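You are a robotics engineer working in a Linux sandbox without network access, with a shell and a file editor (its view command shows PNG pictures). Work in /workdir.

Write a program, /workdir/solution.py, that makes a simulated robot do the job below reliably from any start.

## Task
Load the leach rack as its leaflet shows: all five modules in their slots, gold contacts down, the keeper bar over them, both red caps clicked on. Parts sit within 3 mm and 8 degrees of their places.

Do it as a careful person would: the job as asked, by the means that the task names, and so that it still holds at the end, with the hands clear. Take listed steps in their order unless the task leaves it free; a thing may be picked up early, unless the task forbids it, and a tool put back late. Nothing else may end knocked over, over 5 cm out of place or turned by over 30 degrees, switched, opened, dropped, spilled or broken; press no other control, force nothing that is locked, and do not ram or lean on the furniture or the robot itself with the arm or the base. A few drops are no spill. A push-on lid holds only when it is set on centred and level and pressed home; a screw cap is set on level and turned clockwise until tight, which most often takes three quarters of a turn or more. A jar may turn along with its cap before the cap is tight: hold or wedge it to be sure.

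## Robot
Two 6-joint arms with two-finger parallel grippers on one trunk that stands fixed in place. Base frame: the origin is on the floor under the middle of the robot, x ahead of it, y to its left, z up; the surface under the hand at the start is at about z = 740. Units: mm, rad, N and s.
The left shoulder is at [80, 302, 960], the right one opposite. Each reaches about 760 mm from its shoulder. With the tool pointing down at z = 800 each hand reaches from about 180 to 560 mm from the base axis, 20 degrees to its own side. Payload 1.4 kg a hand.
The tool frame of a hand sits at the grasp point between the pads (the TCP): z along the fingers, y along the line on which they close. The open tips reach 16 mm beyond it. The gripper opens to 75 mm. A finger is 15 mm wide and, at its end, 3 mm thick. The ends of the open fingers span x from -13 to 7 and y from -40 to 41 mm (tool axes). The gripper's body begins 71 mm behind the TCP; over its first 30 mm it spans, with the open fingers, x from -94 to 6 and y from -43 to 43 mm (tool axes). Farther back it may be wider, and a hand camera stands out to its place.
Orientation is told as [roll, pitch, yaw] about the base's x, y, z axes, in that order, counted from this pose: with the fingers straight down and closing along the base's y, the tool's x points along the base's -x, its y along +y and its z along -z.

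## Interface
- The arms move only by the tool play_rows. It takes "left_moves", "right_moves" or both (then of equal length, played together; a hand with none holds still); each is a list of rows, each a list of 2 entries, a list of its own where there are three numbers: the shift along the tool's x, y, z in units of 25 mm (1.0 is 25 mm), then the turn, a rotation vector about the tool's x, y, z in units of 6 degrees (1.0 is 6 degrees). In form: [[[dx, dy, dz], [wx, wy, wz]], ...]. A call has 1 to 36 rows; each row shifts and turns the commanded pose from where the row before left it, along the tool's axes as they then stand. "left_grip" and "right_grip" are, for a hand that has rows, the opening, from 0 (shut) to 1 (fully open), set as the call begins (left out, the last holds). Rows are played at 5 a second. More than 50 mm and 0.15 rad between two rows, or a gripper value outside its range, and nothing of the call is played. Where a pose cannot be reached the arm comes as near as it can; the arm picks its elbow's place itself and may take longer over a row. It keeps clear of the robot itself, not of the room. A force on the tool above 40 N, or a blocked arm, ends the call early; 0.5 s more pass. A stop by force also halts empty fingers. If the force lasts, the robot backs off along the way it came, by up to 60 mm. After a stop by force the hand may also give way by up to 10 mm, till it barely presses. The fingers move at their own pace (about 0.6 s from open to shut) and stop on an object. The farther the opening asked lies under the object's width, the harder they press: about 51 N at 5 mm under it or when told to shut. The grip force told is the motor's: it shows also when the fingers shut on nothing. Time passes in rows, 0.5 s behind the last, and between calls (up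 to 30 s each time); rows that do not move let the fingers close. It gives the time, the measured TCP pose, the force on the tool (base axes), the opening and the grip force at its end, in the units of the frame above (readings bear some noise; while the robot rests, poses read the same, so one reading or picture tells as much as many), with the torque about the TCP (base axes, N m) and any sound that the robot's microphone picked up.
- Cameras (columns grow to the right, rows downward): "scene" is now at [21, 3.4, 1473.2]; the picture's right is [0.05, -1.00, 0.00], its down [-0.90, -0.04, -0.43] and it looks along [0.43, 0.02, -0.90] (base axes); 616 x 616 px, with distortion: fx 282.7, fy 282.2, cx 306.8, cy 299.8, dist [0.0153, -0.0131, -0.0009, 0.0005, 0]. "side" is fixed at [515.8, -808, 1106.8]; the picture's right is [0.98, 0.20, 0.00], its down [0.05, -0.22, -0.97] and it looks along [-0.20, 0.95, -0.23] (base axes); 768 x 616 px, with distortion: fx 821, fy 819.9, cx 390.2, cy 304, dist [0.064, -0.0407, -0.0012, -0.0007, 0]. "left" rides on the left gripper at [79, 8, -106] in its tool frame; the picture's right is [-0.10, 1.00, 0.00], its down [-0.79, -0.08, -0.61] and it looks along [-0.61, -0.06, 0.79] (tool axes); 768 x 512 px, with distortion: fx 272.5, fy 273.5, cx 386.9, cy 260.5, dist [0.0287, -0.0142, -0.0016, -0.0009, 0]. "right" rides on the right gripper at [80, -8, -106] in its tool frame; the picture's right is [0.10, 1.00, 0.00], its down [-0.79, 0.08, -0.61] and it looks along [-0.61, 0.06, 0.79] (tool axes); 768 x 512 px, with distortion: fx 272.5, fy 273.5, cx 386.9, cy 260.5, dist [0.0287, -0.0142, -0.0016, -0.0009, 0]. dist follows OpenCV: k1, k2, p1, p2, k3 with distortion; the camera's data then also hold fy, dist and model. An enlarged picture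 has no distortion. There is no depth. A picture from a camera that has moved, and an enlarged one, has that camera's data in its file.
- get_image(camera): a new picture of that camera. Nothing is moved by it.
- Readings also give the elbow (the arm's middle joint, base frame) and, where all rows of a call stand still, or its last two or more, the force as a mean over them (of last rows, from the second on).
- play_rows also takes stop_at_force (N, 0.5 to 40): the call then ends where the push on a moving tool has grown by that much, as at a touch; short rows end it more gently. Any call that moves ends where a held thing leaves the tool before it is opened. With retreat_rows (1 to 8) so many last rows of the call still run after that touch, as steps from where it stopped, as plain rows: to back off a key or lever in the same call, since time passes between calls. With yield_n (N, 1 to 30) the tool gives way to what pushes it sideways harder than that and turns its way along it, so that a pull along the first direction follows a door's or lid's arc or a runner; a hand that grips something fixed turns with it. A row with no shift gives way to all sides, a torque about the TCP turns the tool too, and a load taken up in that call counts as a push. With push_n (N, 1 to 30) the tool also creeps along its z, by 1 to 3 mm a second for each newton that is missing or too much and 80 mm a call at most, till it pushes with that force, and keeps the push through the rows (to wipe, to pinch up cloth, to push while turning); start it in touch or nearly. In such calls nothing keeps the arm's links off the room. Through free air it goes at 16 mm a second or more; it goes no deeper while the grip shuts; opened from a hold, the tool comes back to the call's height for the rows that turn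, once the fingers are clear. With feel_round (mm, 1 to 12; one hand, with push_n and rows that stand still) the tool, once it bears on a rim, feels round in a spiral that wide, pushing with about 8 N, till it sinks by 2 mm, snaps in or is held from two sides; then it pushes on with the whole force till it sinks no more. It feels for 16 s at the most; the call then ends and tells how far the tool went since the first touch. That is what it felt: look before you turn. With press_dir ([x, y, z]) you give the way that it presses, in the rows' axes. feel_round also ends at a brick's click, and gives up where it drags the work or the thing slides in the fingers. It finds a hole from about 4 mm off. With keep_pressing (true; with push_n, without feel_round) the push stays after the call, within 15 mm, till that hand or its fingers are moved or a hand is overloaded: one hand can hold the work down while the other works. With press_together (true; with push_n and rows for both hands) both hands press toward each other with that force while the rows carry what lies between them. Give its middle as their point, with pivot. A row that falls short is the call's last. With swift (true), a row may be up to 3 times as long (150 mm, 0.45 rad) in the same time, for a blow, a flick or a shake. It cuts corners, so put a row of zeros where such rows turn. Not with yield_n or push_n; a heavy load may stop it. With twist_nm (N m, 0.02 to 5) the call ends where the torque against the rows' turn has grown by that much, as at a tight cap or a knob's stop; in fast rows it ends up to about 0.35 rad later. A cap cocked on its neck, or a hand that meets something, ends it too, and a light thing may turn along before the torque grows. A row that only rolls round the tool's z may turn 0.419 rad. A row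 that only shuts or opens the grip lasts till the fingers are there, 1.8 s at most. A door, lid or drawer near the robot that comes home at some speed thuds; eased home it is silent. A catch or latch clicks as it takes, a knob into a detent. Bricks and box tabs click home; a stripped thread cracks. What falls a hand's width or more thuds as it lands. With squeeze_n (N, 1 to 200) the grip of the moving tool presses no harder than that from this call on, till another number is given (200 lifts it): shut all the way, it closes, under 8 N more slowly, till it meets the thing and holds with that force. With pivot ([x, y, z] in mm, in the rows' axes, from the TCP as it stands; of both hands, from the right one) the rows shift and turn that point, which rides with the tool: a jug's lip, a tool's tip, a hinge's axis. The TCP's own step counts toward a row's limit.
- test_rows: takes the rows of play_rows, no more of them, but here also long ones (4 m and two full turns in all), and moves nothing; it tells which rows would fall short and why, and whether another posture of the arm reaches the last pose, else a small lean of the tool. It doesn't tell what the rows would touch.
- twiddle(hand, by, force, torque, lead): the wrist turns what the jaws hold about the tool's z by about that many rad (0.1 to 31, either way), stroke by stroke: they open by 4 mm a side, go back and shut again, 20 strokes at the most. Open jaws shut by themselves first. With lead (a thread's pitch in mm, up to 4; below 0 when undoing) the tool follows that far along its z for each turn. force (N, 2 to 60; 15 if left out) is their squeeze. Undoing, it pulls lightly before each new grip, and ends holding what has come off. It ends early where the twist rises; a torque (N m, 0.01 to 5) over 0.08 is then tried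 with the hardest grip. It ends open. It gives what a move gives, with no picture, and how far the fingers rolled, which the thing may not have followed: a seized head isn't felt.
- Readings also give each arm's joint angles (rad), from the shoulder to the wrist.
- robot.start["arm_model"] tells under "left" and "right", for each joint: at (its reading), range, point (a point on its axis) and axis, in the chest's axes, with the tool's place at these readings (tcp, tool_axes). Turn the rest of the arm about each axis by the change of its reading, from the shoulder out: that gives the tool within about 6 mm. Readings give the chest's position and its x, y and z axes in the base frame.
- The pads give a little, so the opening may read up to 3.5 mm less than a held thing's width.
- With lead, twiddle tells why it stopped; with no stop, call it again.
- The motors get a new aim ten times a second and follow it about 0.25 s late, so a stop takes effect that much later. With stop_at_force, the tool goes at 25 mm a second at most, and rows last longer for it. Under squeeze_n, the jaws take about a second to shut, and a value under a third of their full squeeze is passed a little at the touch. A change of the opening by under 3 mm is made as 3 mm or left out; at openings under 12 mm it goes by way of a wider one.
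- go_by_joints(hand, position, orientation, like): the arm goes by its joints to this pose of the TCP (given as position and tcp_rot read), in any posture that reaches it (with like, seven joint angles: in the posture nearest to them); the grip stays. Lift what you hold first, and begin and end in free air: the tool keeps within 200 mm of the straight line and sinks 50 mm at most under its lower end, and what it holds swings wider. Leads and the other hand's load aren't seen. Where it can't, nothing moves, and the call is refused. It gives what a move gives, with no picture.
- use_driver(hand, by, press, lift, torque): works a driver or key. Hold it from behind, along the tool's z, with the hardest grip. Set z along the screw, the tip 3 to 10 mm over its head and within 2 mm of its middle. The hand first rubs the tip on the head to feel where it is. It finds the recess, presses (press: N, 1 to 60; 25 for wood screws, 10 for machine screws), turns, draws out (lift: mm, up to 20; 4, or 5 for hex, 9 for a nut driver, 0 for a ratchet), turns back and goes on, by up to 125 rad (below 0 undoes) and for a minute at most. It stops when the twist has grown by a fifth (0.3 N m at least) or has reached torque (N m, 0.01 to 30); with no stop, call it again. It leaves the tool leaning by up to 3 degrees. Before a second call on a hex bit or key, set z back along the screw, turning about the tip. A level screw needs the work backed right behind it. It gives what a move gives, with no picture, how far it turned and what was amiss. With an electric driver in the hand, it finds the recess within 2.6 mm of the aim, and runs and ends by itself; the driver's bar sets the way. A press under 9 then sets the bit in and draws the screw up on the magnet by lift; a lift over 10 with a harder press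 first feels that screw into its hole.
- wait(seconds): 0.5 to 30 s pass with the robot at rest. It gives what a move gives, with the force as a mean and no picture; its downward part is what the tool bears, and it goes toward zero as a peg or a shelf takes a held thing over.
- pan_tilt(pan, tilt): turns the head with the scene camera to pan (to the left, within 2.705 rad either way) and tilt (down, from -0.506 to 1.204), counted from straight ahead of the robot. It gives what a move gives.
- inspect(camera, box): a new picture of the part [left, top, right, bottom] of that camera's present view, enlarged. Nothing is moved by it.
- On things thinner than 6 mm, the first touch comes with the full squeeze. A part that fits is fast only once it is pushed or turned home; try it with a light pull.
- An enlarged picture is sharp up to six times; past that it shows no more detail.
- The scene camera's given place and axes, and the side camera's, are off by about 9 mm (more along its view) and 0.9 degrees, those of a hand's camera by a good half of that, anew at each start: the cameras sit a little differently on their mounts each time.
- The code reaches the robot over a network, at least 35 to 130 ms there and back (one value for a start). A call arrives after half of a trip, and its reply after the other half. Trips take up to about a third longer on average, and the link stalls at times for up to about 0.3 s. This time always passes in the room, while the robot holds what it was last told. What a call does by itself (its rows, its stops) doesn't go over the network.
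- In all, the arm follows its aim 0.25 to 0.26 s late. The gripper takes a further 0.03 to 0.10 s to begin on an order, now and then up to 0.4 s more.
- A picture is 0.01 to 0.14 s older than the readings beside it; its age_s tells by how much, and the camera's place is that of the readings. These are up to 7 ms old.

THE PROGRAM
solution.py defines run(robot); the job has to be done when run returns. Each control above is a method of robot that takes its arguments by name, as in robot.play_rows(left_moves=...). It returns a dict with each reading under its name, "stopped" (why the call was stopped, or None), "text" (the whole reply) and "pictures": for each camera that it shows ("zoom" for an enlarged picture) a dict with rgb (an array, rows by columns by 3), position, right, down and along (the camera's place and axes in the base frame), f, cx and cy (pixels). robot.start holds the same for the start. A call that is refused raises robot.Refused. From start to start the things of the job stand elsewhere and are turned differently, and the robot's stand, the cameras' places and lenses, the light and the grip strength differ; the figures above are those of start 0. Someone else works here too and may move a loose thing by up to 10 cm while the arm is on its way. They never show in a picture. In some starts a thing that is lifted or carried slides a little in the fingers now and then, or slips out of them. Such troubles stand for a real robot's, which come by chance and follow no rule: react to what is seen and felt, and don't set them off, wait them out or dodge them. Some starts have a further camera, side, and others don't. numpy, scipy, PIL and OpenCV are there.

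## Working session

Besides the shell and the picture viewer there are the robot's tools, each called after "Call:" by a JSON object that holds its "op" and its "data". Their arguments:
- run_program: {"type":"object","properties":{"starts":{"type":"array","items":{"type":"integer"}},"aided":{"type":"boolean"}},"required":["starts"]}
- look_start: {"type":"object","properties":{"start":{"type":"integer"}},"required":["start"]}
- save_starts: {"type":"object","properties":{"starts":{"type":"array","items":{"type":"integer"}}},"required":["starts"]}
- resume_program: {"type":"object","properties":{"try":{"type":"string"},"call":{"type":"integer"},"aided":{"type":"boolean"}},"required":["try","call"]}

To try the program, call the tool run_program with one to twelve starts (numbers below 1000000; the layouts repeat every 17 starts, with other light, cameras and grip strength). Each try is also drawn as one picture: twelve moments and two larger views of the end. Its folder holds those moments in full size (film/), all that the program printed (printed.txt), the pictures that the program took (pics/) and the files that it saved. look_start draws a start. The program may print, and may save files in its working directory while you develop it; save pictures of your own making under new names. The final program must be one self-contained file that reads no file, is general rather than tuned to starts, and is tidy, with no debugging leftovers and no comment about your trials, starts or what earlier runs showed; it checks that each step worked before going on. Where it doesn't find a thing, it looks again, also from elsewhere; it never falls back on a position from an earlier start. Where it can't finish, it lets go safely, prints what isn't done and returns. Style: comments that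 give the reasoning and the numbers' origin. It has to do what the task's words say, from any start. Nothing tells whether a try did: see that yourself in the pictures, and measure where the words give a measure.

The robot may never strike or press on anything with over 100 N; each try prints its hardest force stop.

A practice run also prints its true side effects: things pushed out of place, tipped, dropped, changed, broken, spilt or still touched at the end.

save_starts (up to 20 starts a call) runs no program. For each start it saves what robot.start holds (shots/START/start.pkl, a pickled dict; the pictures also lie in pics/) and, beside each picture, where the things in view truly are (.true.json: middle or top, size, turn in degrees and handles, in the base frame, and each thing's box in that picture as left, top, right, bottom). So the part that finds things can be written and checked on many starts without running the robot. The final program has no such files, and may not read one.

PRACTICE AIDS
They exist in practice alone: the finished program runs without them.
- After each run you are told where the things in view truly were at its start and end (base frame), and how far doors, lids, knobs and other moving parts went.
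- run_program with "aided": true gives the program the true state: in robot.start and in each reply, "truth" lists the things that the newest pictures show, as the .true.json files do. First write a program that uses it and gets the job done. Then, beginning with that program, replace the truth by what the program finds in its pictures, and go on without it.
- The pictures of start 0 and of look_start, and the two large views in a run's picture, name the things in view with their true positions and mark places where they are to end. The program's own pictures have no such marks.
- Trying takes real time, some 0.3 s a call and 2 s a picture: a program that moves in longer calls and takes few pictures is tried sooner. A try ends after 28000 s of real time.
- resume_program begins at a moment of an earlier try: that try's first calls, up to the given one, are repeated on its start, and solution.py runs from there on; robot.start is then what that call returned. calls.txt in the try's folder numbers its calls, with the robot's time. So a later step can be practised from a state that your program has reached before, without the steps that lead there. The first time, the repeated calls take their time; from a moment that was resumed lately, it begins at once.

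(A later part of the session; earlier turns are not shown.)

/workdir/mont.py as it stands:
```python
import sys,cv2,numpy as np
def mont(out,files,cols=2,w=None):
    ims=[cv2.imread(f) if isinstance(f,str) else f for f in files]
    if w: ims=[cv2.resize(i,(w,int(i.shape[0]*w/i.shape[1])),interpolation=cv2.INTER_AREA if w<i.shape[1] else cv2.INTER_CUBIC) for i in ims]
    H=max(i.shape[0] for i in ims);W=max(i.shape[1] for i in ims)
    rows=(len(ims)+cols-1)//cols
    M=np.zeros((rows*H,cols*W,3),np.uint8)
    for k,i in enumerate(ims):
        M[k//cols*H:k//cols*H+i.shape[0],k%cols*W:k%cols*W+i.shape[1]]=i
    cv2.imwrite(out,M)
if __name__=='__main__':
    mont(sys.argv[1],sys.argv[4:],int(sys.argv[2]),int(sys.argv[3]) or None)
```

View /workdir/v/a.png

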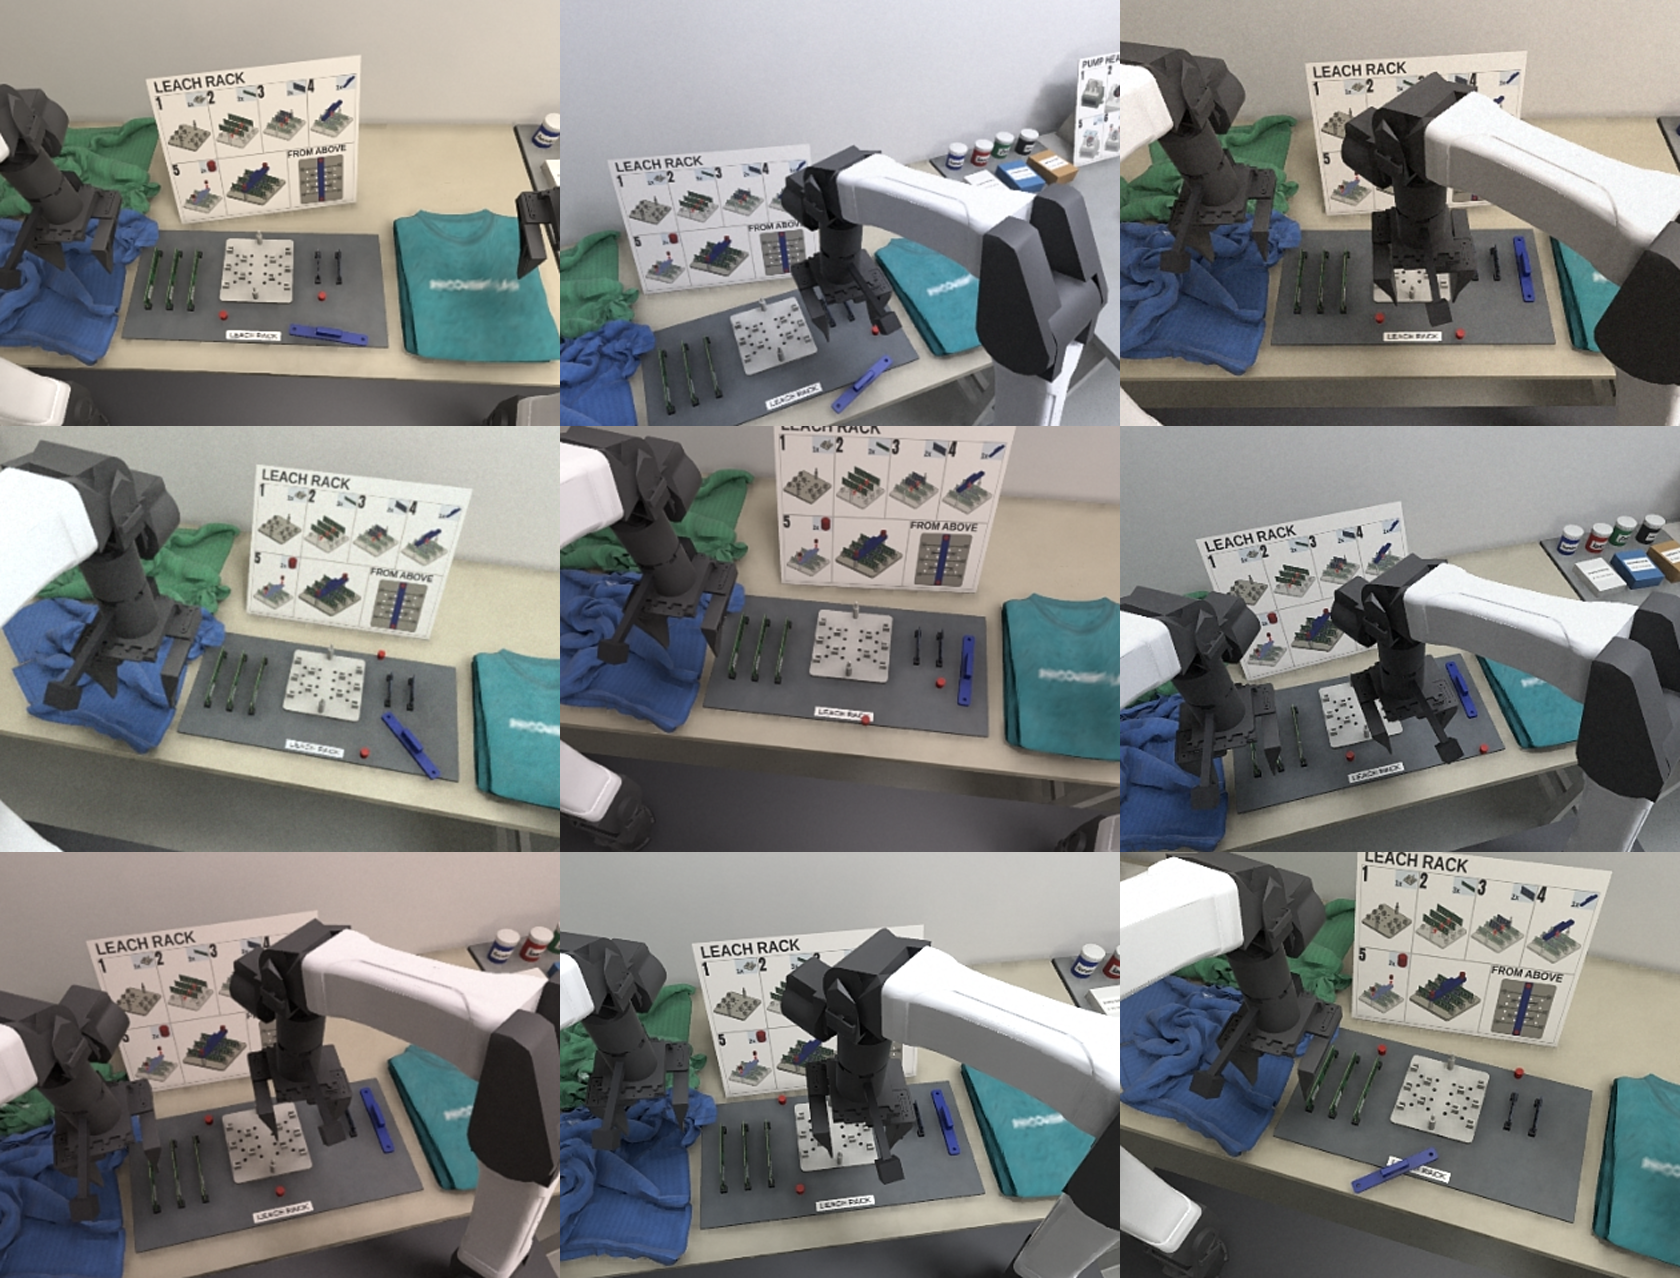

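View /workdir/v/b.png

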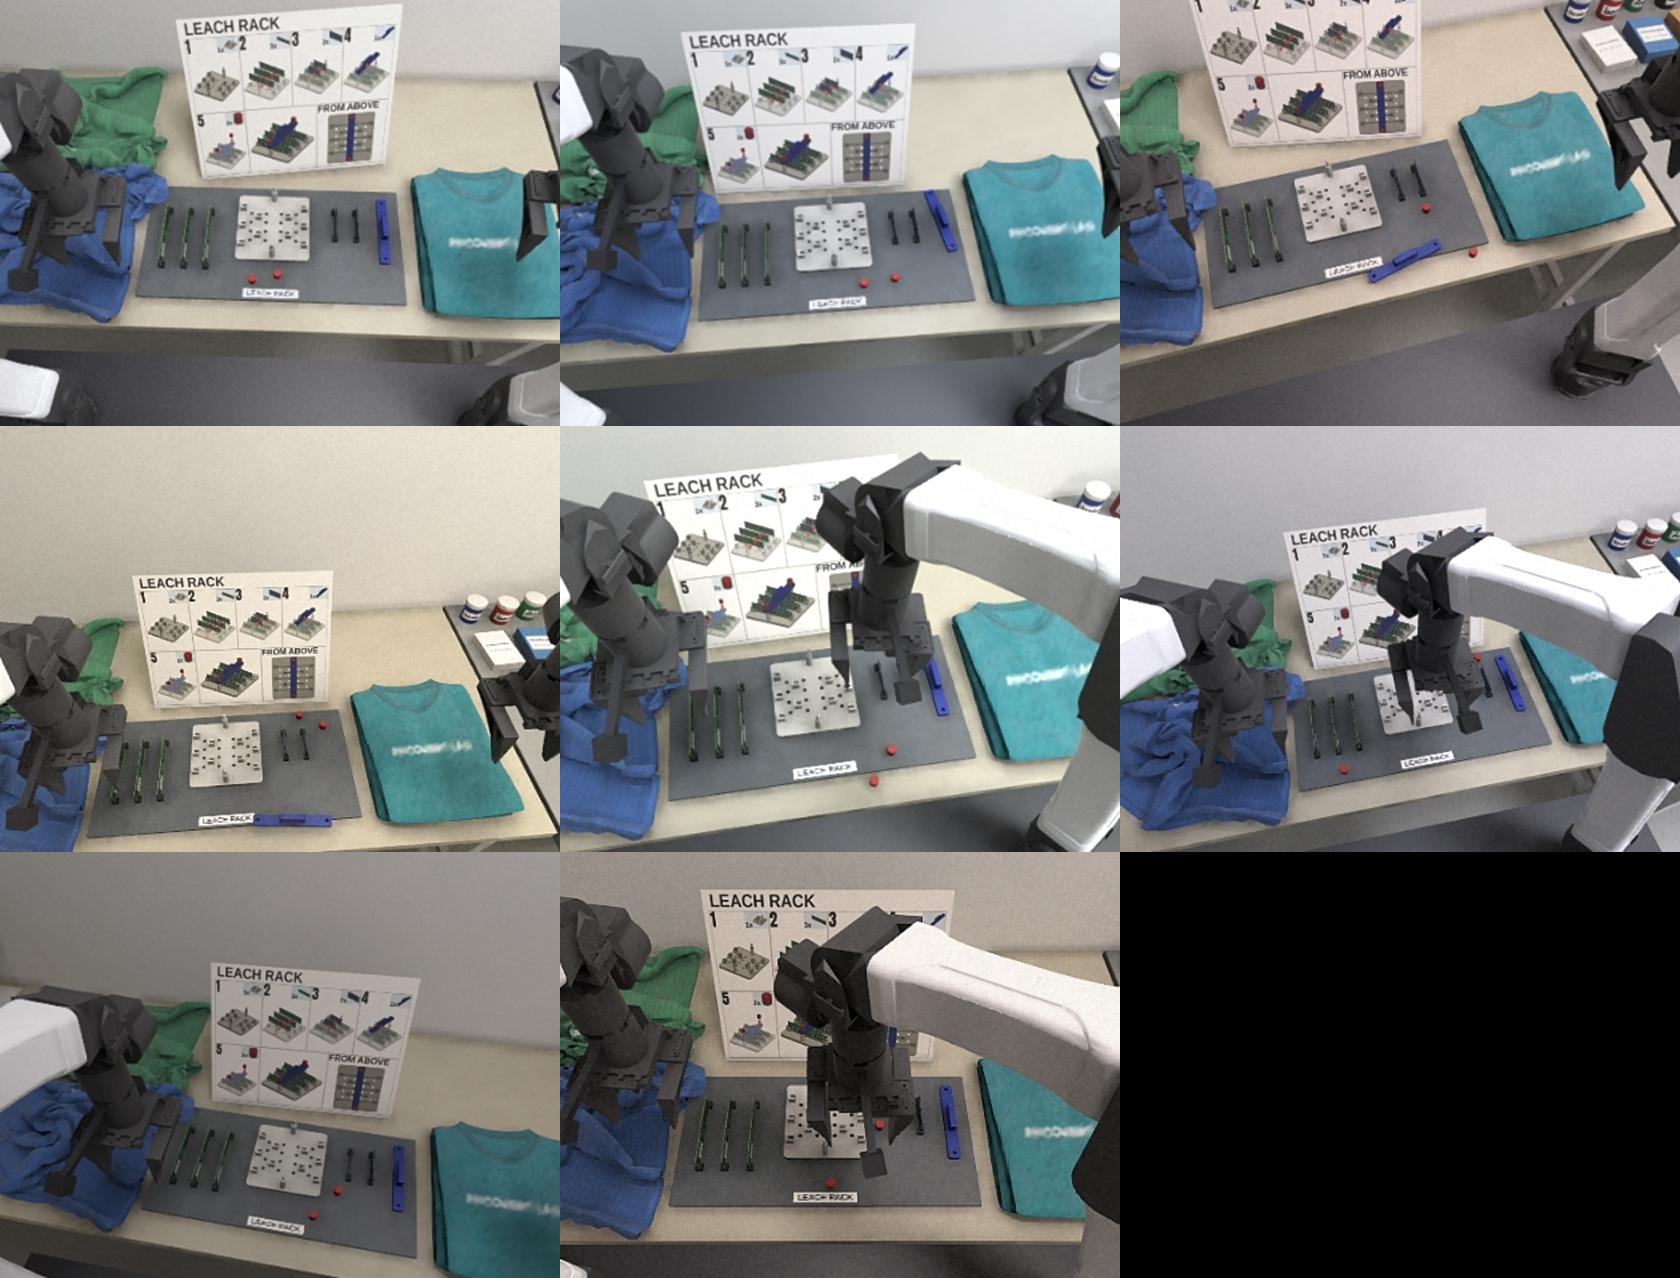

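```bash
cd /workdir; cat > solution.py <<'E'
import pickle, numpy as np
from scipy.spatial.transform import Rotation as Rot
R0=np.diag([-1.,1,-1])
def pose(r,h): return np.array(r[h+'_position']), Rot.from_euler('xyz',r[h+'_tcp_rot']).as_matrix()@R0
def run(robot):
    s=robot.start
    def show(t,r): print(t,r['time_s'],r['left_position'],r['left_tcp_rot'],r['left_joint angles'],r['left_contact_force'],r['stopped'],list(r['pictures']))
    r=robot.test_rows(left_moves=[[[-4,0,0],[0,0,0]]]); print(r)
    r=robot.test_rows(left_moves=[[[-16,0,0],[0,0,0]]]); print(r)
    Z=[[0,0,0],[0,0,0]]
    r=robot.play_rows(left_moves=[Z]); print(r['text']); print(r.keys()); show('zero',r)
    r=robot.play_rows(left_moves=[Z]); show('zero',r)
    r=robot.play_rows(left_moves=[[[-1,-2*.99*.8,0.5],[0,0,0]]]*5); show('go',r)
    r=robot.wait(seconds=1); show('wait',r)
    r=robot.play_rows(left_moves=[Z]); show('zero',r)
    r=robot.play_rows(left_moves=[Z]); show('zero',r)
    for ax in range(3):
      for sg in (1,-1):
        for i in range(8):
            d=[0,0,0];d[ax]=sg*1/25
            r=robot.play_rows(left_moves=[[d,[0,0,0]]]); show(f'{ax} {sg}',r)
    r=robot.get_image(camera='left'); print(r['text'])
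E
```

```text
(no output)
```

Call:
{"op": "run_program", "data": {"starts": [0]}}

```text
start 0: the program ran to its end; ended at 44 s after 57 calls; force stops 0; side effects: none; picture: runs/003_start0/film.png
truly, at the start (base frame, mm): scrap module middle [390.0, 205.0, 764.0], turned 0.0 degrees; laptop scrap module middle [430.0, -60.0, 763.0], turned 0.0 degrees; scrap module middle [390.0, 250.0, 764.0], turned 0.0 degrees; laptop scrap module middle [430.0, -105.0, 763.0], turned 0.0 degrees; scrap module middle [390.0, 295.0, 764.0], turned 0.0 degrees; keeper bar middle [275.0, -80.0, 762.0], turned -7.0 degrees; post cap middle [358.0, -68.0, 756.0], turned 126.0 degrees; post cap middle [308.0, 134.0, 757.0], turned 171.0 degrees; folded scrub top middle [409.0, -374.0, 769.0], turned -89.0 degrees; folded scrub top middle [426.0, -369.0, 749.0], turned -91.0 degrees; blue scrub top middle [420.0, 535.0, 758.0], its own corners (two of the hem, then the upper outer ends) [[337.0, 731.0, 742.0], [204.0, 380.0, 741.0], [512.0, 314.0, 741.0], [481.0, 813.0, 747.0]], the middle of its top edge [535.0, 536.0, 752.0], 38% lying open; rack kit board middle [390.0, 70.0, 749.0], turned -90.0 degrees; leach rack middle [420.0, 70.0, 776.0], turned -90.0 degrees
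truly, at the end (base frame, mm): scrap module middle [390.0, 205.0, 764.0], turned 0.0 degrees; laptop scrap module middle [430.0, -60.0, 763.0], turned 0.0 degrees; scrap module middle [390.0, 250.0, 764.0], turned 0.0 degrees; laptop scrap module middle [430.0, -105.0, 763.0], turned 0.0 degrees; scrap module middle [390.0, 295.0, 764.0], turned 0.0 degrees; keeper bar middle [275.0, -80.0, 762.0], turned -7.0 degrees; post cap middle [358.0, -68.0, 756.0], turned 126.0 degrees; post cap middle [308.0, 134.0, 757.0], turned 171.0 degrees; leach rack middle [420.0, 70.0, 776.0], turned -90.0 degrees; rack kit board middle [390.0, 70.0, 749.0], turned -90.0 degrees; folded scrub top middle [409.0, -374.0, 769.0], turned -89.0 degrees; folded scrub top middle [426.0, -369.0, 749.0], turned -91.0 degrees; leach rack leaflet middle [676.0, 71.0, 873.0], turned -80.0 degrees; blue scrub top middle [420.0, 535.0, 758.0], its own corners (two of the hem, then the upper outer ends) [[337.0, 731.0, 742.0], [204.0, 380.0, 741.0], [512.0, 314.0, 741.0], [481.0, 813.0, 747.0]], the middle of its top edge [535.0, 536.0, 752.0], 38% lying open
5, 1.555, 0.389] [0.4, -0.3, 0.5] None []
1 -1 29.8 [426.6, 124.2, 905.6] [-0.023, -0.012, -0.011] [0.4, 0.702, 0.0, 1.169, 1.251, 1.555, 0.389] [-2.9, 1.4, 0.1] None []
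1 -1 30.5 [426.3, 123.8, 905.5] [-0.021, -0.01, -0.011] [0.401, 0.703, 0.0, 1.169, 1.251, 1.555, 0.391] [-6.7, 3.9, -2.4] None []
1 -1 31.3 [426.4, 123.2, 905.7] [-0.023, -0.012, -0.011] [0.401, 0.702, 0.0, 1.168, 1.251, 1.555, 0.391] [-5.1, 3.0, -0.8] None []
2 1 32.1 [426.7, 123.3, 905.2] [-0.023, -0.01, -0.011] [0.401, 0.703, 0.0, 1.168, 1.251, 1.555, 0.391] [-6.7, 3.0, -2.2] None []
2 1 32.9 [426.7, 123.3, 905.2] [-0.023, -0.012, -0.011] [0.401, 0.703, 0.0, 1.168, 1.251, 1.555, 0.391] [-6.0, 3.2, -1.6] None []
2 1 33.6 [426.8, 123.2, 905.1] [-0.023, -0.012, -0.011] [0.401, 0.705, 0.0, 1.168, 1.251, 1.555, 0.391] [-5.2, 3.4, 0.2] None []
2 1 34.4 [426.9, 123.2, 905.0] [-0.023, -0.012, -0.011] [0.401, 0.703, 0.0, 1.168, 1.25, 1.555, 0.391] [-0.3, 1.0, 0.4] None []
2 1 35.2 [426.9, 123.2, 905.0] [-0.023, -0.012, -0.011] [0.401, 0.703, 0.0, 1.168, 1.25, 1.555, 0.391] [0.8, 0.7, 1.4] None []
2 1 36.0 [426.4, 123.4, 904.1] [-0.021, -0.011, -0.01] [0.401, 0.703, 0.0, 1.171, 1.248, 1.555, 0.391] [1.4, 0.0, 1.6] None []
2 1 36.8 [426.2, 123.2, 903.7] [-0.021, -0.011, -0.01] [0.401, 0.705, 0.0, 1.173, 1.246, 1.555, 0.391] [2.5, -0.5, 2.4] None []
2 1 37.5 [426.3, 123.0, 902.7] [-0.021, -0.011, -0.01] [0.403, 0.705, 0.0, 1.176, 1.243, 1.555, 0.391] [0.6, 0.2, 1.8] None []
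2 -1 38.3 [426.2, 123.0, 902.7] [-0.021, -0.011, -0.01] [0.403, 0.705, 0.0, 1.176, 1.243, 1.555, 0.391] [-1.1, 0.7, 1.9] None []
2 -1 39.1 [426.2, 123.0, 902.7] [-0.021, -0.011, -0.01] [0.403, 0.705, 0.0, 1.176, 1.243, 1.555, 0.391] [-1.9, 1.9, 0.2] None []
2 -1 39.9 [426.1, 123.0, 902.7] [-0.021, -0.011, -0.01] [0.403, 0.705, 0.0, 1.176, 1.243, 1.555, 0.391] [-2.1, 1.6, -0.2] None []
2 -1 40.6 [426.0, 123.1, 902.8] [-0.021, -0.009, -0.01] [0.403, 0.705, 0.0, 1.176, 1.244, 1.555, 0.391] [-3.7, 1.6, 0.4] None []
2 -1 41.4 [425.9, 123.1, 902.9] [-0.021, -0.009, -0.01] [0.403, 0.705, 0.0, 1.176, 1.244, 1.555, 0.391] [-5.0, 3.0, -1.3] None []
2 -1 42.2 [425.8, 123.1, 902.9] [-0.021, -0.009, -0.01] [0.403, 0.705, 0.0, 1.175, 1.244, 1.555, 0.391] [-4.8, 1.9, -1.7] None []
2 -1 43.0 [425.6, 123.3, 902.9] [-0.019, -0.007, -0.01] [0.403, 0.705, 0.0, 1.175, 1.248, 1.555, 0.391] [-5.6, 3.7, -2.1] None []
2 -1 43.8 [426.9, 122.5, 905.8] [-0.023, -0.012, -0.011] [0.403, 0.705, 0.0, 1.161, 1.255, 1.555, 0.391] [-3.5, 1.3, -1.0] None []
taken
```

```bash
cd /workdir; cat $(ls -d runs/* | tail -1)/printed.txt; ls $(ls -d runs/* | tail -1)/pics
```

```text
{'stopped': None, 'text': 'every row is in reach', 'every row is in reach': '', 'pictures': {}}
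{'stopped': None, 'text': 'left hand would fall short: row 1 (row 1: joint 4 at its end (1 is at the shoulder); short by 237.0 mm and 0.0 rad; no clear posture reaches the last pose from here)', 'left hand would fall short': 'row 1 (row 1: joint 4 at its end (1 is at the shoulder); short by 237.0 mm and 0.0 rad; no clear posture reaches the last pose from here)', 'pictures': {}}
time_s: 1.0
left_position: [302.7, 322.7, 964.3]
left_tcp_rot: [-0.005, -0.007, -0.009]
left_contact_force: [-0.2, 0.0, 0.5]
left_mean force: [-0.12, -0.41, 0.14]
left_wrist_torque: [-0.02, -0.01, -0.03]
left_grip_width: 75.0
left_finger_force: 0.0
left_joint angles: [-0.082, 0.056, 0.0, 1.831, 1.25, 1.564, -0.091]
left_elbow: [94.8, 302.9, 1224.0]
right_position: [309.1, -380.6, 966.6]
right_tcp_rot: [-0.019, 0.005, -0.005]
right_contact_force: [-0.2, 0.0, 0.0]
right_mean force: [0.35, 0.47, 0.19]
right_wrist_torque: [0.03, 0.05, -0.01]
right_grip_width: 75.0
right_finger_force: 0.1
right_joint angles: [-0.258, 0.122, 0.0, 1.751, 1.269, 1.59, -0.253]
right_elbow: [110.1, -313.1, 1221.9]
left joints allow a turn about the tool's z of: [2.094, -2.269]
chest position: [-0.1, -0.1, 960.0]
chest axes: [[1.0, 0.0, 0.0], [0.0, 1.0, 0.0], [0.0, 0.0, 1.0]]
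head pan, tilt: [0.049, 1.122]
dict_keys(['stopped', 'text', 'time_s', 'left_position', 'left_tcp_rot', 'left_contact_force', 'left_mean force', 'left_wrist_torque', 'left_grip_width', 'left_finger_force', 'left_joint angles', 'left_elbow', 'right_position', 'right_tcp_rot', 'right_contact_force', 'right_mean force', 'right_wrist_torque', 'right_grip_width', 'right_finger_force', 'right_joint angles', 'right_elbow', "left joints allow a turn about the tool's z of", 'chest position', 'chest axes', 'head pan, tilt', 'pictures'])
zero 1.0 [302.7, 322.7, 964.3] [-0.005, -0.007, -0.009] [-0.082, 0.056, 0.0, 1.831, 1.25, 1.564, -0.091] [-0.2, 0.0, 0.5] None []
zero 1.7 [302.7, 322.7, 964.3] [-0.005, -0.007, -0.009] [-0.082, 0.056, 0.0, 1.831, 1.25, 1.564, -0.091] [-1.0, -0.1, 0.5] None []
go 3.3 [426.1, 122.0, 906.5] [-0.024, -0.016, -0.012] [0.405, 0.7, 0.0, 1.171, 1.248, 1.553, 0.391] [-10.2, 5.0, -2.0] None []
wait 4.9 [426.5, 121.9, 906.5] [-0.026, -0.016, -0.012] [0.405, 0.7, 0.0, 1.169, 1.248, 1.553, 0.391] [-7.5, 3.6, -1.2] None []
zero 5.7 [426.5, 121.9, 906.5] [-0.026, -0.016, -0.012] [0.405, 0.7, 0.0, 1.169, 1.248, 1.553, 0.391] [-7.0, 4.2, -2.1] None []
zero 6.4 [426.5, 121.8, 906.5] [-0.026, -0.016, -0.012] [0.405, 0.7, 0.0, 1.169, 1.248, 1.553, 0.391] [-8.2, 3.3, -1.0] None []
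0 1 7.2 [426.5, 121.8, 906.6] [-0.026, -0.016, -0.012] [0.405, 0.7, 0.0, 1.169, 1.248, 1.553, 0.391] [-4.6, 2.5, -0.4] None []
0 1 8.0 [426.6, 121.7, 906.6] [-0.026, -0.017, -0.012] [0.405, 0.698, 0.0, 1.169, 1.246, 1.553, 0.393] [-1.8, 1.0, -1.2] None []
0 1 8.8 [426.5, 121.5, 906.6] [-0.026, -0.017, -0.012] [0.405, 0.698, 0.0, 1.171, 1.246, 1.553, 0.393] [0.2, 0.5, 0.0] None []
0 1 9.5 [425.0, 121.5, 905.4] [-0.025, -0.014, -0.01] [0.407, 0.698, 0.0, 1.176, 1.246, 1.553, 0.394] [5.6, -1.2, 1.1] None []
0 1 10.3 [422.8, 121.8, 903.5] [-0.021, -0.003, -0.011] [0.408, 0.698, 0.0, 1.187, 1.246, 1.553, 0.396] [4.5, -1.4, 0.8] None []
0 1 11.1 [420.9, 122.6, 902.1] [-0.018, 0.002, -0.01] [0.407, 0.698, 0.0, 1.194, 1.246, 1.553, 0.396] [4.9, -2.3, -0.3] None []
0 1 11.9 [420.7, 122.4, 902.1] [-0.018, 0.002, -0.01] [0.408, 0.698, 0.0, 1.194, 1.246, 1.553, 0.398] [5.7, -1.5, 0.7] None []
0 1 12.7 [418.1, 123.3, 899.9] [-0.014, 0.012, -0.01] [0.408, 0.696, 0.0, 1.204, 1.246, 1.553, 0.398] [6.1, -2.3, 1.2] None []
0 -1 13.4 [417.9, 123.2, 899.8] [-0.014, 0.012, -0.01] [0.408, 0.696, 0.0, 1.204, 1.246, 1.553, 0.398] [1.5, -0.2, -1.2] None []
0 -1 14.2 [417.9, 123.3, 899.8] [-0.014, 0.012, -0.01] [0.408, 0.696, 0.0, 1.204, 1.246, 1.553, 0.398] [-2.7, 1.1, -1.4] None []
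0 -1 15.0 [419.0, 123.1, 900.8] [-0.015, 0.009, -0.01] [0.408, 0.696, 0.0, 1.201, 1.246, 1.553, 0.398] [1.8, 0.6, 0.1] None []
0 -1 15.7 [420.8, 122.4, 902.3] [-0.018, 0.002, -0.01] [0.408, 0.698, 0.0, 1.192, 1.248, 1.553, 0.398] [-5.2, 2.4, -2.0] None []
0 -1 16.5 [421.8, 122.5, 902.8] [-0.019, 0.0, -0.01] [0.407, 0.698, 0.0, 1.187, 1.248, 1.553, 0.398] [-9.0, 4.6, -2.1] None []
0 -1 17.3 [422.0, 122.2, 902.9] [-0.019, -0.002, -0.01] [0.407, 0.698, 0.0, 1.187, 1.248, 1.553, 0.398] [-5.6, 2.4, -2.0] None []
0 -1 18.1 [424.0, 121.4, 905.0] [-0.023, -0.008, -0.01] [0.407, 0.698, 0.0, 1.178, 1.248, 1.553, 0.398] [-5.7, 2.3, -0.5] None []
0 -1 18.9 [425.5, 121.0, 905.4] [-0.023, -0.012, -0.009] [0.407, 0.702, 0.0, 1.169, 1.25, 1.553, 0.398] [-6.8, 2.7, -1.9] None []
1 1 19.6 [425.7, 121.3, 905.8] [-0.023, -0.012, -0.009] [0.405, 0.702, 0.0, 1.168, 1.251, 1.553, 0.398] [-4.9, 2.9, -1.8] None []
1 1 20.4 [426.2, 122.0, 905.9] [-0.023, -0.012, -0.007] [0.405, 0.702, 0.0, 1.168, 1.251, 1.555, 0.396] [-5.3, 2.7, -1.5] None []
1 1 21.2 [426.1, 122.1, 905.9] [-0.023, -0.012, -0.007] [0.403, 0.702, 0.0, 1.168, 1.251, 1.555, 0.396] [-3.8, 2.3, -0.3] None []
1 1 22.0 [426.3, 122.4, 905.9] [-0.023, -0.012, -0.007] [0.403, 0.702, 0.0, 1.168, 1.251, 1.555, 0.396] [-1.8, 0.6, -0.3] None []
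1 1 22.8 [426.6, 123.0, 905.9] [-0.023, -0.014, -0.007] [0.401, 0.702, 0.0, 1.168, 1.25, 1.555, 0.394] [-0.2, 0.8, 1.1] None []
1 1 23.5 [427.1, 123.9, 905.9] [-0.023, -0.012, -0.007] [0.4, 0.702, 0.0, 1.168, 1.251, 1.555, 0.393] [-0.6, 0.0, 0.6] None []
1 1 24.3 [427.1, 124.6, 905.5] [-0.023, -0.012, -0.005] [0.398, 0.702, 0.0, 1.169, 1.25, 1.555, 0.391] [3.7, -3.5, 3.1] None []
1 1 25.1 [427.7, 126.4, 905.5] [-0.023, -0.012, -0.005] [0.394, 0.702, 0.0, 1.169, 1.25, 1.555, 0.387] [2.5, -2.0, 0.3] None []
1 -1 25.9 [427.5, 126.2, 905.5] [-0.023, -0.012, -0.005] [0.394, 0.702, 0.0, 1.169, 1.25, 1.555, 0.389] [1.5, -1.3, 0.2] None []
1 -1 26.6 [427.4, 125.4, 905.4] [-0.023, -0.012, -0.007] [0.396, 0.702, 0.0, 1.169, 1.25, 1.555, 0.389] [0.0, -0.4, -0.3] None []
1 -1 27.4 [427.3, 125.3, 905.3] [-0.023, -0.012, -0.007] [0.396, 0.702, 0.0, 1.169, 1.251, 1.555, 0.389] [0.3, 0.1, 0.1] None []
1 -1 28.2 [427.2, 125.3, 905.2] [-0.021, -0.011, -0.007] [0.396, 0.703, 0.0, 1.169, 1.251, 1.555, 0.389] [-7.0, 1.9, -1.9] None []
1 -1 29.0 [426.8, 124.2, 905.6] [-0.023, -0.012, -0.011] [0.4, 0.702, 0.0, 1.169, 1.25, 1.555, 0.389] [0.4, -0.3, 0.5] None []
1 -1 29.8 [426.6, 124.2, 905.6] [-0.023, -0.012, -0.011] [0.4, 0.702, 0.0, 1.169, 1.251, 1.555, 0.389] [-2.9, 1.4, 0.1] None []
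1 -1 30.5 [426.3, 123.8, 905.5] [-0.021, -0.01, -0.011] [0.401, 0.703, 0.0, 1.169, 1.251, 1.555, 0.391] [-6.7, 3.9, -2.4] None []
1 -1 31.3 [426.4, 123.2, 905.7] [-0.023, -0.012, -0.011] [0.401, 0.702, 0.0, 1.168, 1.251, 1.555, 0.391] [-5.1, 3.0, -0.8] None []
2 1 32.1 [426.7, 123.3, 905.2] [-0.023, -0.01, -0.011] [0.401, 0.703, 0.0, 1.168, 1.251, 1.555, 0.391] [-6.7, 3.0, -2.2] None []
2 1 32.9 [426.7, 123.3, 905.2] [-0.023, -0.012, -0.011] [0.401, 0.703, 0.0, 1.168, 1.251, 1.555, 0.391] [-6.0, 3.2, -1.6] None []
2 1 33.6 [426.8, 123.2, 905.1] [-0.023, -0.012, -0.011] [0.401, 0.705, 0.0, 1.168, 1.251, 1.555, 0.391] [-5.2, 3.4, 0.2] None []
2 1 34.4 [426.9, 123.2, 905.0] [-0.023, -0.012, -0.011] [0.401, 0.703, 0.0, 1.168, 1.25, 1.555, 0.391] [-0.3, 1.0, 0.4] None []
2 1 35.2 [426.9, 123.2, 905.0] [-0.023, -0.012, -0.011] [0.401, 0.703, 0.0, 1.168, 1.25, 1.555, 0.391] [0.8, 0.7, 1.4] None []
2 1 36.0 [426.4, 123.4, 904.1] [-0.021, -0.011, -0.01] [0.401, 0.703, 0.0, 1.171, 1.248, 1.555, 0.391] [1.4, 0.0, 1.6] None []
2 1 36.8 [426.2, 123.2, 903.7] [-0.021, -0.011, -0.01] [0.401, 0.705, 0.0, 1.173, 1.246, 1.555, 0.391] [2.5, -0.5, 2.4] None []
2 1 37.5 [426.3, 123.0, 902.7] [-0.021, -0.011, -0.01] [0.403, 0.705, 0.0, 1.176, 1.243, 1.555, 0.391] [0.6, 0.2, 1.8] None []
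2 -1 38.3 [426.2, 123.0, 902.7] [-0.021, -0.011, -0.01] [0.403, 0.705, 0.0, 1.176, 1.243, 1.555, 0.391] [-1.1, 0.7, 1.9] None []
2 -1 39.1 [426.2, 123.0, 902.7] [-0.021, -0.011, -0.01] [0.403, 0.705, 0.0, 1.176, 1.243, 1.555, 0.391] [-1.9, 1.9, 0.2] None []
2 -1 39.9 [426.1, 123.0, 902.7] [-0.021, -0.011, -0.01] [0.403, 0.705, 0.0, 1.176, 1.243, 1.555, 0.391] [-2.1, 1.6, -0.2] None []
2 -1 40.6 [426.0, 123.1, 902.8] [-0.021, -0.009, -0.01] [0.403, 0.705, 0.0, 1.176, 1.244, 1.555, 0.391] [-3.7, 1.6, 0.4] None []
2 -1 41.4 [425.9, 123.1, 902.9] [-0.021, -0.009, -0.01] [0.403, 0.705, 0.0, 1.176, 1.244, 1.555, 0.391] [-5.0, 3.0, -1.3] None []
2 -1 42.2 [425.8, 123.1, 902.9] [-0.021, -0.009, -0.01] [0.403, 0.705, 0.0, 1.175, 1.244, 1.555, 0.391] [-4.8, 1.9, -1.7] None []
2 -1 43.0 [425.6, 123.3, 902.9] [-0.019, -0.007, -0.01] [0.403, 0.705, 0.0, 1.175, 1.248, 1.555, 0.391] [-5.6, 3.7, -2.1] None []
2 -1 43.8 [426.9, 122.5, 905.8] [-0.023, -0.012, -0.011] [0.403, 0.705, 0.0, 1.161, 1.255, 1.555, 0.391] [-3.5, 1.3, -1.0] None []
taken
000_left.json
000_left.png
000_right.json
000_right.png
000_scene.json
000_scene.png
000_side.json
000_side.png
065_left.json
065_left.png
```

```bash
cd /workdir; cat > kin.py <<'E'
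import numpy as np, time, pickle
from scipy.spatial.transform import Rotation as Rot
R0=np.diag([-1.,1,-1])
def rv(v): return Rot.from_rotvec(v).as_matrix()
def lg(R): return Rot.from_matrix(R).as_rotvec()
def T(R=None,p=None):
    M=np.eye(4)
    if R is not None: M[:3,:3]=R
    if p is not None: M[:3,3]=p
    return M
def inv(M): return T(M[:3,:3].T,-M[:3,:3].T@M[:3,3])
def pose(r,h): return T(Rot.from_euler('xyz',r[h+'_tcp_rot']).as_matrix()@R0,r[h+'_position'])
def down(yaw,lean=0.):
    return rv([0,0,yaw])@R0@rv([0,lean,0])
J6=[0,1,3,4,5,6]
class Kin:
    def __init__(s,st,h):
        m=st['arm_model'][h]
        s.q0=np.array(m['at'])[J6]; s.rng=np.array(m['range'])[J6]
        s.pt=np.array(m['point'])[J6]+[0,0,960]; a=np.array(m['axis'])[J6]; s.ax=a/np.linalg.norm(a,axis=1)[:,None]
        s.M=T(Rot.from_matrix(np.array(m['tool_axes']).T).as_matrix(),np.array(m['tcp'])+[0,0,960])
    def fk(s,q,jac=False):
        M=np.eye(4);A=[];P=[]
        for i in range(6):
            A.append(M[:3,:3]@s.ax[i]);P.append(M[:3,:3]@s.pt[i]+M[:3,3])
            R=rv(s.ax[i]*(q[i]-s.q0[i])); M=M@T(R,s.pt[i]-R@s.pt[i])
        M=M@s.M
        if not jac: return M
        A=np.array(A);P=np.array(P)
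        return M,np.vstack([np.cross(A,M[:3,3]-P).T,A.T])
    def ik(s,G,q,n=60):
        q=np.array(q,float);W=np.array([1,1,1,200,200,200.])
        for i in range(n):
            M,J=s.fk(q,True)
            e=np.r_[G[:3,3]-M[:3,3],lg(G[:3,:3]@M[:3,:3].T)]*W
            if np.linalg.norm(e)<0.01: break
            J=J*W[:,None]
            d=np.linalg.solve(J.T@J+np.eye(6)*(1+np.linalg.norm(e)*5),J.T@e)
            q=np.clip(q+d*min(1,0.3/np.abs(d).max()),s.rng[:,0],s.rng[:,1])
        return q,np.linalg.norm(e)
E
cat > explib.py <<'E'
LOG=[]
class A:
    def __init__(s,robot,h):
        s.r=robot;s.h=h;s.cmd=pose(robot.start,h);s.kin=Kin(robot.start,h);s.last=robot.start
    def log(s,tag,r):
        s.last=r
        LOG.append(dict(tag=tag,h=s.h,cmd=s.cmd.copy(),**{k:v for k,v in r.items() if k not in('pictures','truth')}))
    def rows(s,G,step=30,ang=0.12,n=1):
        C=s.cmd;d=G[:3,3]-C[:3,3];w=lg(C[:3,:3].T@G[:3,:3])
        n=int(max(n,np.ceil(np.linalg.norm(d)/step),np.ceil(np.linalg.norm(w)/ang)))
        return [[list((C[:3,:3]@rv(w*i/n)).T@d/n/25),list(w/n/np.radians(6))] for i in range(n)]
    def go(s,G,grip=None,step=30,n=1,tag='go',still=0,**kw):
        rows=s.rows(G,step,n=n)+[[[0,0,0],[0,0,0]]]*still
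        if grip is not None: kw[s.h+'_grip']=grip
        for i in range(0,len(rows),36):
            r=s.r.play_rows(**{s.h+'_moves':rows[i:i+36]},**kw)
        s.cmd=G.copy(); s.log(tag,r)
        if r['stopped']: print('STOP',tag,r['stopped'])
        return r
    def to(s,p,yaw=0,lean=0,**kw): return s.go(T(down(np.radians(yaw),np.radians(lean)),p),**kw)
    def pic(s,tag,box=None,cam=None):
        cam=cam or s.h
        r=s.r.inspect(camera=cam,box=box) if box else s.r.get_image(camera=cam)
        p=list(r['pictures'].values())[0]
        LOG.append(dict(tag=tag,h=s.h,cam=cam,pic=p,box=box,pose=pose(s.last,s.h),q=s.last[s.h+'_joint angles'],grip=s.last[s.h+'_grip_width']))
        return p
    def show(s,t=''):
        r=s.last;h=s.h
        print(t,r['time_s'],'cmd',s.cmd[:3,3].round(1),r[h+'_position'],r[h+'_tcp_rot'],r[h+'_joint angles'],'F',r[h+'_contact_force'],r[h+'_grip_width'],r['stopped'])
def save(): pickle.dump(LOG,open('log.pkl','wb'))
E
cat > e1.py <<'E'
def run(robot):
    L=A(robot,'left');R=A(robot,'right')
    t=time.time()
    for k,(p,yaw,lean) in enumerate([([420,70,900],0,0),([420,70,840],0,0),([470,70,850],0,0),([420,70,840],-45,0),([420,70,840],-90,0),([420,30,840],-90,0),([420,70,840],45,0),([420,70,840],90,0),([420,110,840],90,0),([420,110,850],90,20),([420,70,840],0,-25),([400,70,850],0,20)]):
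        L.to(p,yaw,lean,still=2); L.show(k)
        L.pic(f'v{k}')
        L.pic(f'z{k}',[234,60,534,260])
        print(time.time()-t)
    L.to([420,70,830],0,0,still=2)
    L.pic('full')
    for x in (200,328,456):
        for y in (40,125,210):
            L.pic('tile',[x,y,x+128,y+85])
    L.to([420,70,830],0,0,grip=0,still=5)
    L.pic('shut')
    L.pic('shutz',[320,180,448,265])
    save()
E
cat kin.py explib.py e1.py > solution.py
```

```text
(no output)
```

Call:
{"op": "run_program", "data": {"starts": [0]}}

```text
start 0: the program ran to its end; ended at 35 s after 50 calls; force stops 0; side effects: none; picture: runs/004_start0/film.png
truly, at the start (base frame, mm): scrap module middle [390.0, 205.0, 764.0], turned 0.0 degrees; laptop scrap module middle [430.0, -60.0, 763.0], turned 0.0 degrees; scrap module middle [390.0, 250.0, 764.0], turned 0.0 degrees; laptop scrap module middle [430.0, -105.0, 763.0], turned 0.0 degrees; scrap module middle [390.0, 295.0, 764.0], turned 0.0 degrees; keeper bar middle [275.0, -80.0, 762.0], turned -7.0 degrees; post cap middle [358.0, -68.0, 756.0], turned 126.0 degrees; post cap middle [308.0, 134.0, 757.0], turned 171.0 degrees; folded scrub top middle [409.0, -374.0, 769.0], turned -89.0 degrees; folded scrub top middle [426.0, -369.0, 749.0], turned -91.0 degrees; blue scrub top middle [420.0, 535.0, 758.0], its own corners (two of the hem, then the upper outer ends) [[337.0, 731.0, 742.0], [204.0, 380.0, 741.0], [512.0, 314.0, 741.0], [481.0, 813.0, 747.0]], the middle of its top edge [535.0, 536.0, 752.0], 38% lying open; rack kit board middle [390.0, 70.0, 749.0], turned -90.0 degrees; leach rack middle [420.0, 70.0, 776.0], turned -90.0 degrees
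truly, at the end (base frame, mm): scrap module middle [390.0, 205.0, 764.0], turned 0.0 degrees; laptop scrap module middle [430.0, -60.0, 763.0], turned 0.0 degrees; scrap module middle [390.0, 250.0, 764.0], turned 0.0 degrees; laptop scrap module middle [430.0, -105.0, 763.0], turned 0.0 degrees; scrap module middle [390.0, 295.0, 764.0], turned 0.0 degrees; keeper bar middle [275.0, -80.0, 762.0], turned -7.0 degrees; post cap middle [358.0, -68.0, 756.0], turned 126.0 degrees; post cap middle [308.0, 134.0, 757.0], turned 171.0 degrees; leach rack middle [420.0, 70.0, 776.0], turned -90.0 degrees; rack kit board middle [390.0, 70.0, 749.0], turned -90.0 degrees; folded scrub top middle [409.0, -374.0, 769.0], turned -89.0 degrees; folded scrub top middle [426.0, -369.0, 749.0], turned -91.0 degrees; leach rack leaflet middle [676.0, 71.0, 873.0], turned -80.0 degrees
0 3.0 cmd [420.  70. 900.] [419.8, 69.1, 902.9] [-0.025, -0.007, -0.005] [0.513, 0.796, 0.0, 1.021, 1.307, 1.553, 0.508] F [-7.4, 4.1, -2.6] 75.0 None
2.084994316101074
1 4.6 cmd [420.  70. 840.] [421.0, 68.0, 846.8] [-0.023, -0.004, -0.004] [0.515, 0.836, 0.0, 1.173, 1.119, 1.553, 0.51] F [0.9, -0.8, 1.7] 75.0 None
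3.4769129753112793
2 6.1 cmd [470.  70. 850.] [469.5, 64.2, 855.1] [-0.024, -0.01, 0.002] [0.475, 1.094, 0.0, 0.658, 1.37, 1.553, 0.475] F [-8.6, 4.9, -1.4] 75.0 None
5.081451654434204
3 8.7 cmd [420.  70. 840.] [418.6, 71.2, 833.7] [-0.012, 0.021, -0.771] [0.583, 0.901, 0.0, 1.114, 1.15, 1.562, -0.188] F [7.8, -3.3, -0.1] 75.0 None
6.757780313491821
4 11.2 cmd [420.  70. 840.] [418.6, 71.1, 833.5] [-0.022, 0.007, -1.561] [0.648, 0.82, 0.0, 1.257, 1.086, 1.564, -0.915] F [5.1, -2.8, -1.0] 75.0 None
8.666779279708862
5 12.8 cmd [420.  30. 840.] [420.9, 29.4, 843.1] [0.003, -0.016, -1.574] [0.714, 0.899, 0.0, 1.073, 1.157, 1.562, -0.859] F [-6.0, 5.1, -0.8] 75.0 None
10.107662439346313
6 18.0 cmd [420.  70. 840.] [416.4, 68.4, 833.7] [0.023, 0.01, 0.778] [0.476, 0.763, 0.0, 1.36, 1.044, 1.567, 1.253] F [5.5, -4.2, -0.9] 75.0 None
13.195658683776855
7 20.5 cmd [420.  70. 840.] [418.1, 71.7, 834.0] [0.021, -0.006, 1.565] [0.473, 0.632, 0.0, 1.58, 0.951, 1.566, 2.039] F [4.6, -2.5, -0.5] 75.0 None
15.04732894897461
8 22.1 cmd [420. 110. 840.] [418.3, 108.9, 835.2] [0.021, -0.005, 1.571] [0.389, 0.574, 0.0, 1.67, 0.92, 1.569, 1.96] F [4.7, -3.3, 0.3] 75.0 None
16.822490215301514
9 23.8 cmd [420. 110. 850.] [418.6, 110.7, 845.4] [0.017, 0.332, 1.576] [0.253, 0.515, 0.0, 1.826, 0.73, 1.246, 1.84] F [4.5, -0.5, -1.0] 75.0 None
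18.942224740982056
10 28.0 cmd [420.  70. 840.] [417.8, 71.0, 834.2] [0.002, -0.414, 0.003] [0.606, 0.529, 0.0, 1.752, 0.517, 1.803, 0.569] F [3.7, -2.0, -0.3] 75.0 None
21.318243265151978
11 30.1 cmd [400.  70. 850.] [401.9, 69.3, 852.0] [0.003, 0.274, 0.002] [0.494, 1.084, 0.0, 0.771, 1.531, 1.443, 0.48] F [-11.5, 6.4, -0.9] 75.0 None
23.25533652305603
```

```bash
cd /workdir; D=$(ls -d runs/* | tail -1); ls $D; python3 - <<E
import pickle,numpy as np
from mont import mont
L=pickle.load(open('$D/log.pkl','rb'))
P=[l for l in L if 'pic' in l]
b=lambda l:np.ascontiguousarray(l['pic']['rgb'][:,:,::-1])
mont('v/a.png',[b(l) for l in P if l['tag'][0]=='v'],3,560)
mont('v/b.png',[b(l) for l in P if l['tag']=='tile'][:9],3,600)
print([(l['tag'],l['pic']['rgb'].shape,l['pic']['f']) for l in P[-13:]])
E
```

```text
calls.txt
film
film.png
log.pkl
pics
printed.txt
solution.py
[('z11', (512, 768, 3), 702.7), ('full', (512, 768, 3), 272.5), ('tile', (512, 768, 3), 1660.7), ('tile', (512, 768, 3), 1657.3), ('tile', (512, 768, 3), 1652.2), ('tile', (512, 768, 3), 1649.4), ('tile', (512, 768, 3), 1640.6), ('tile', (512, 768, 3), 1638.4), ('tile', (512, 768, 3), 1656.2), ('tile', (512, 768, 3), 1652.8), ('tile', (512, 768, 3), 1650.6), ('shut', (512, 768, 3), 272.5), ('shutz', (512, 768, 3), 1637.3)]
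```

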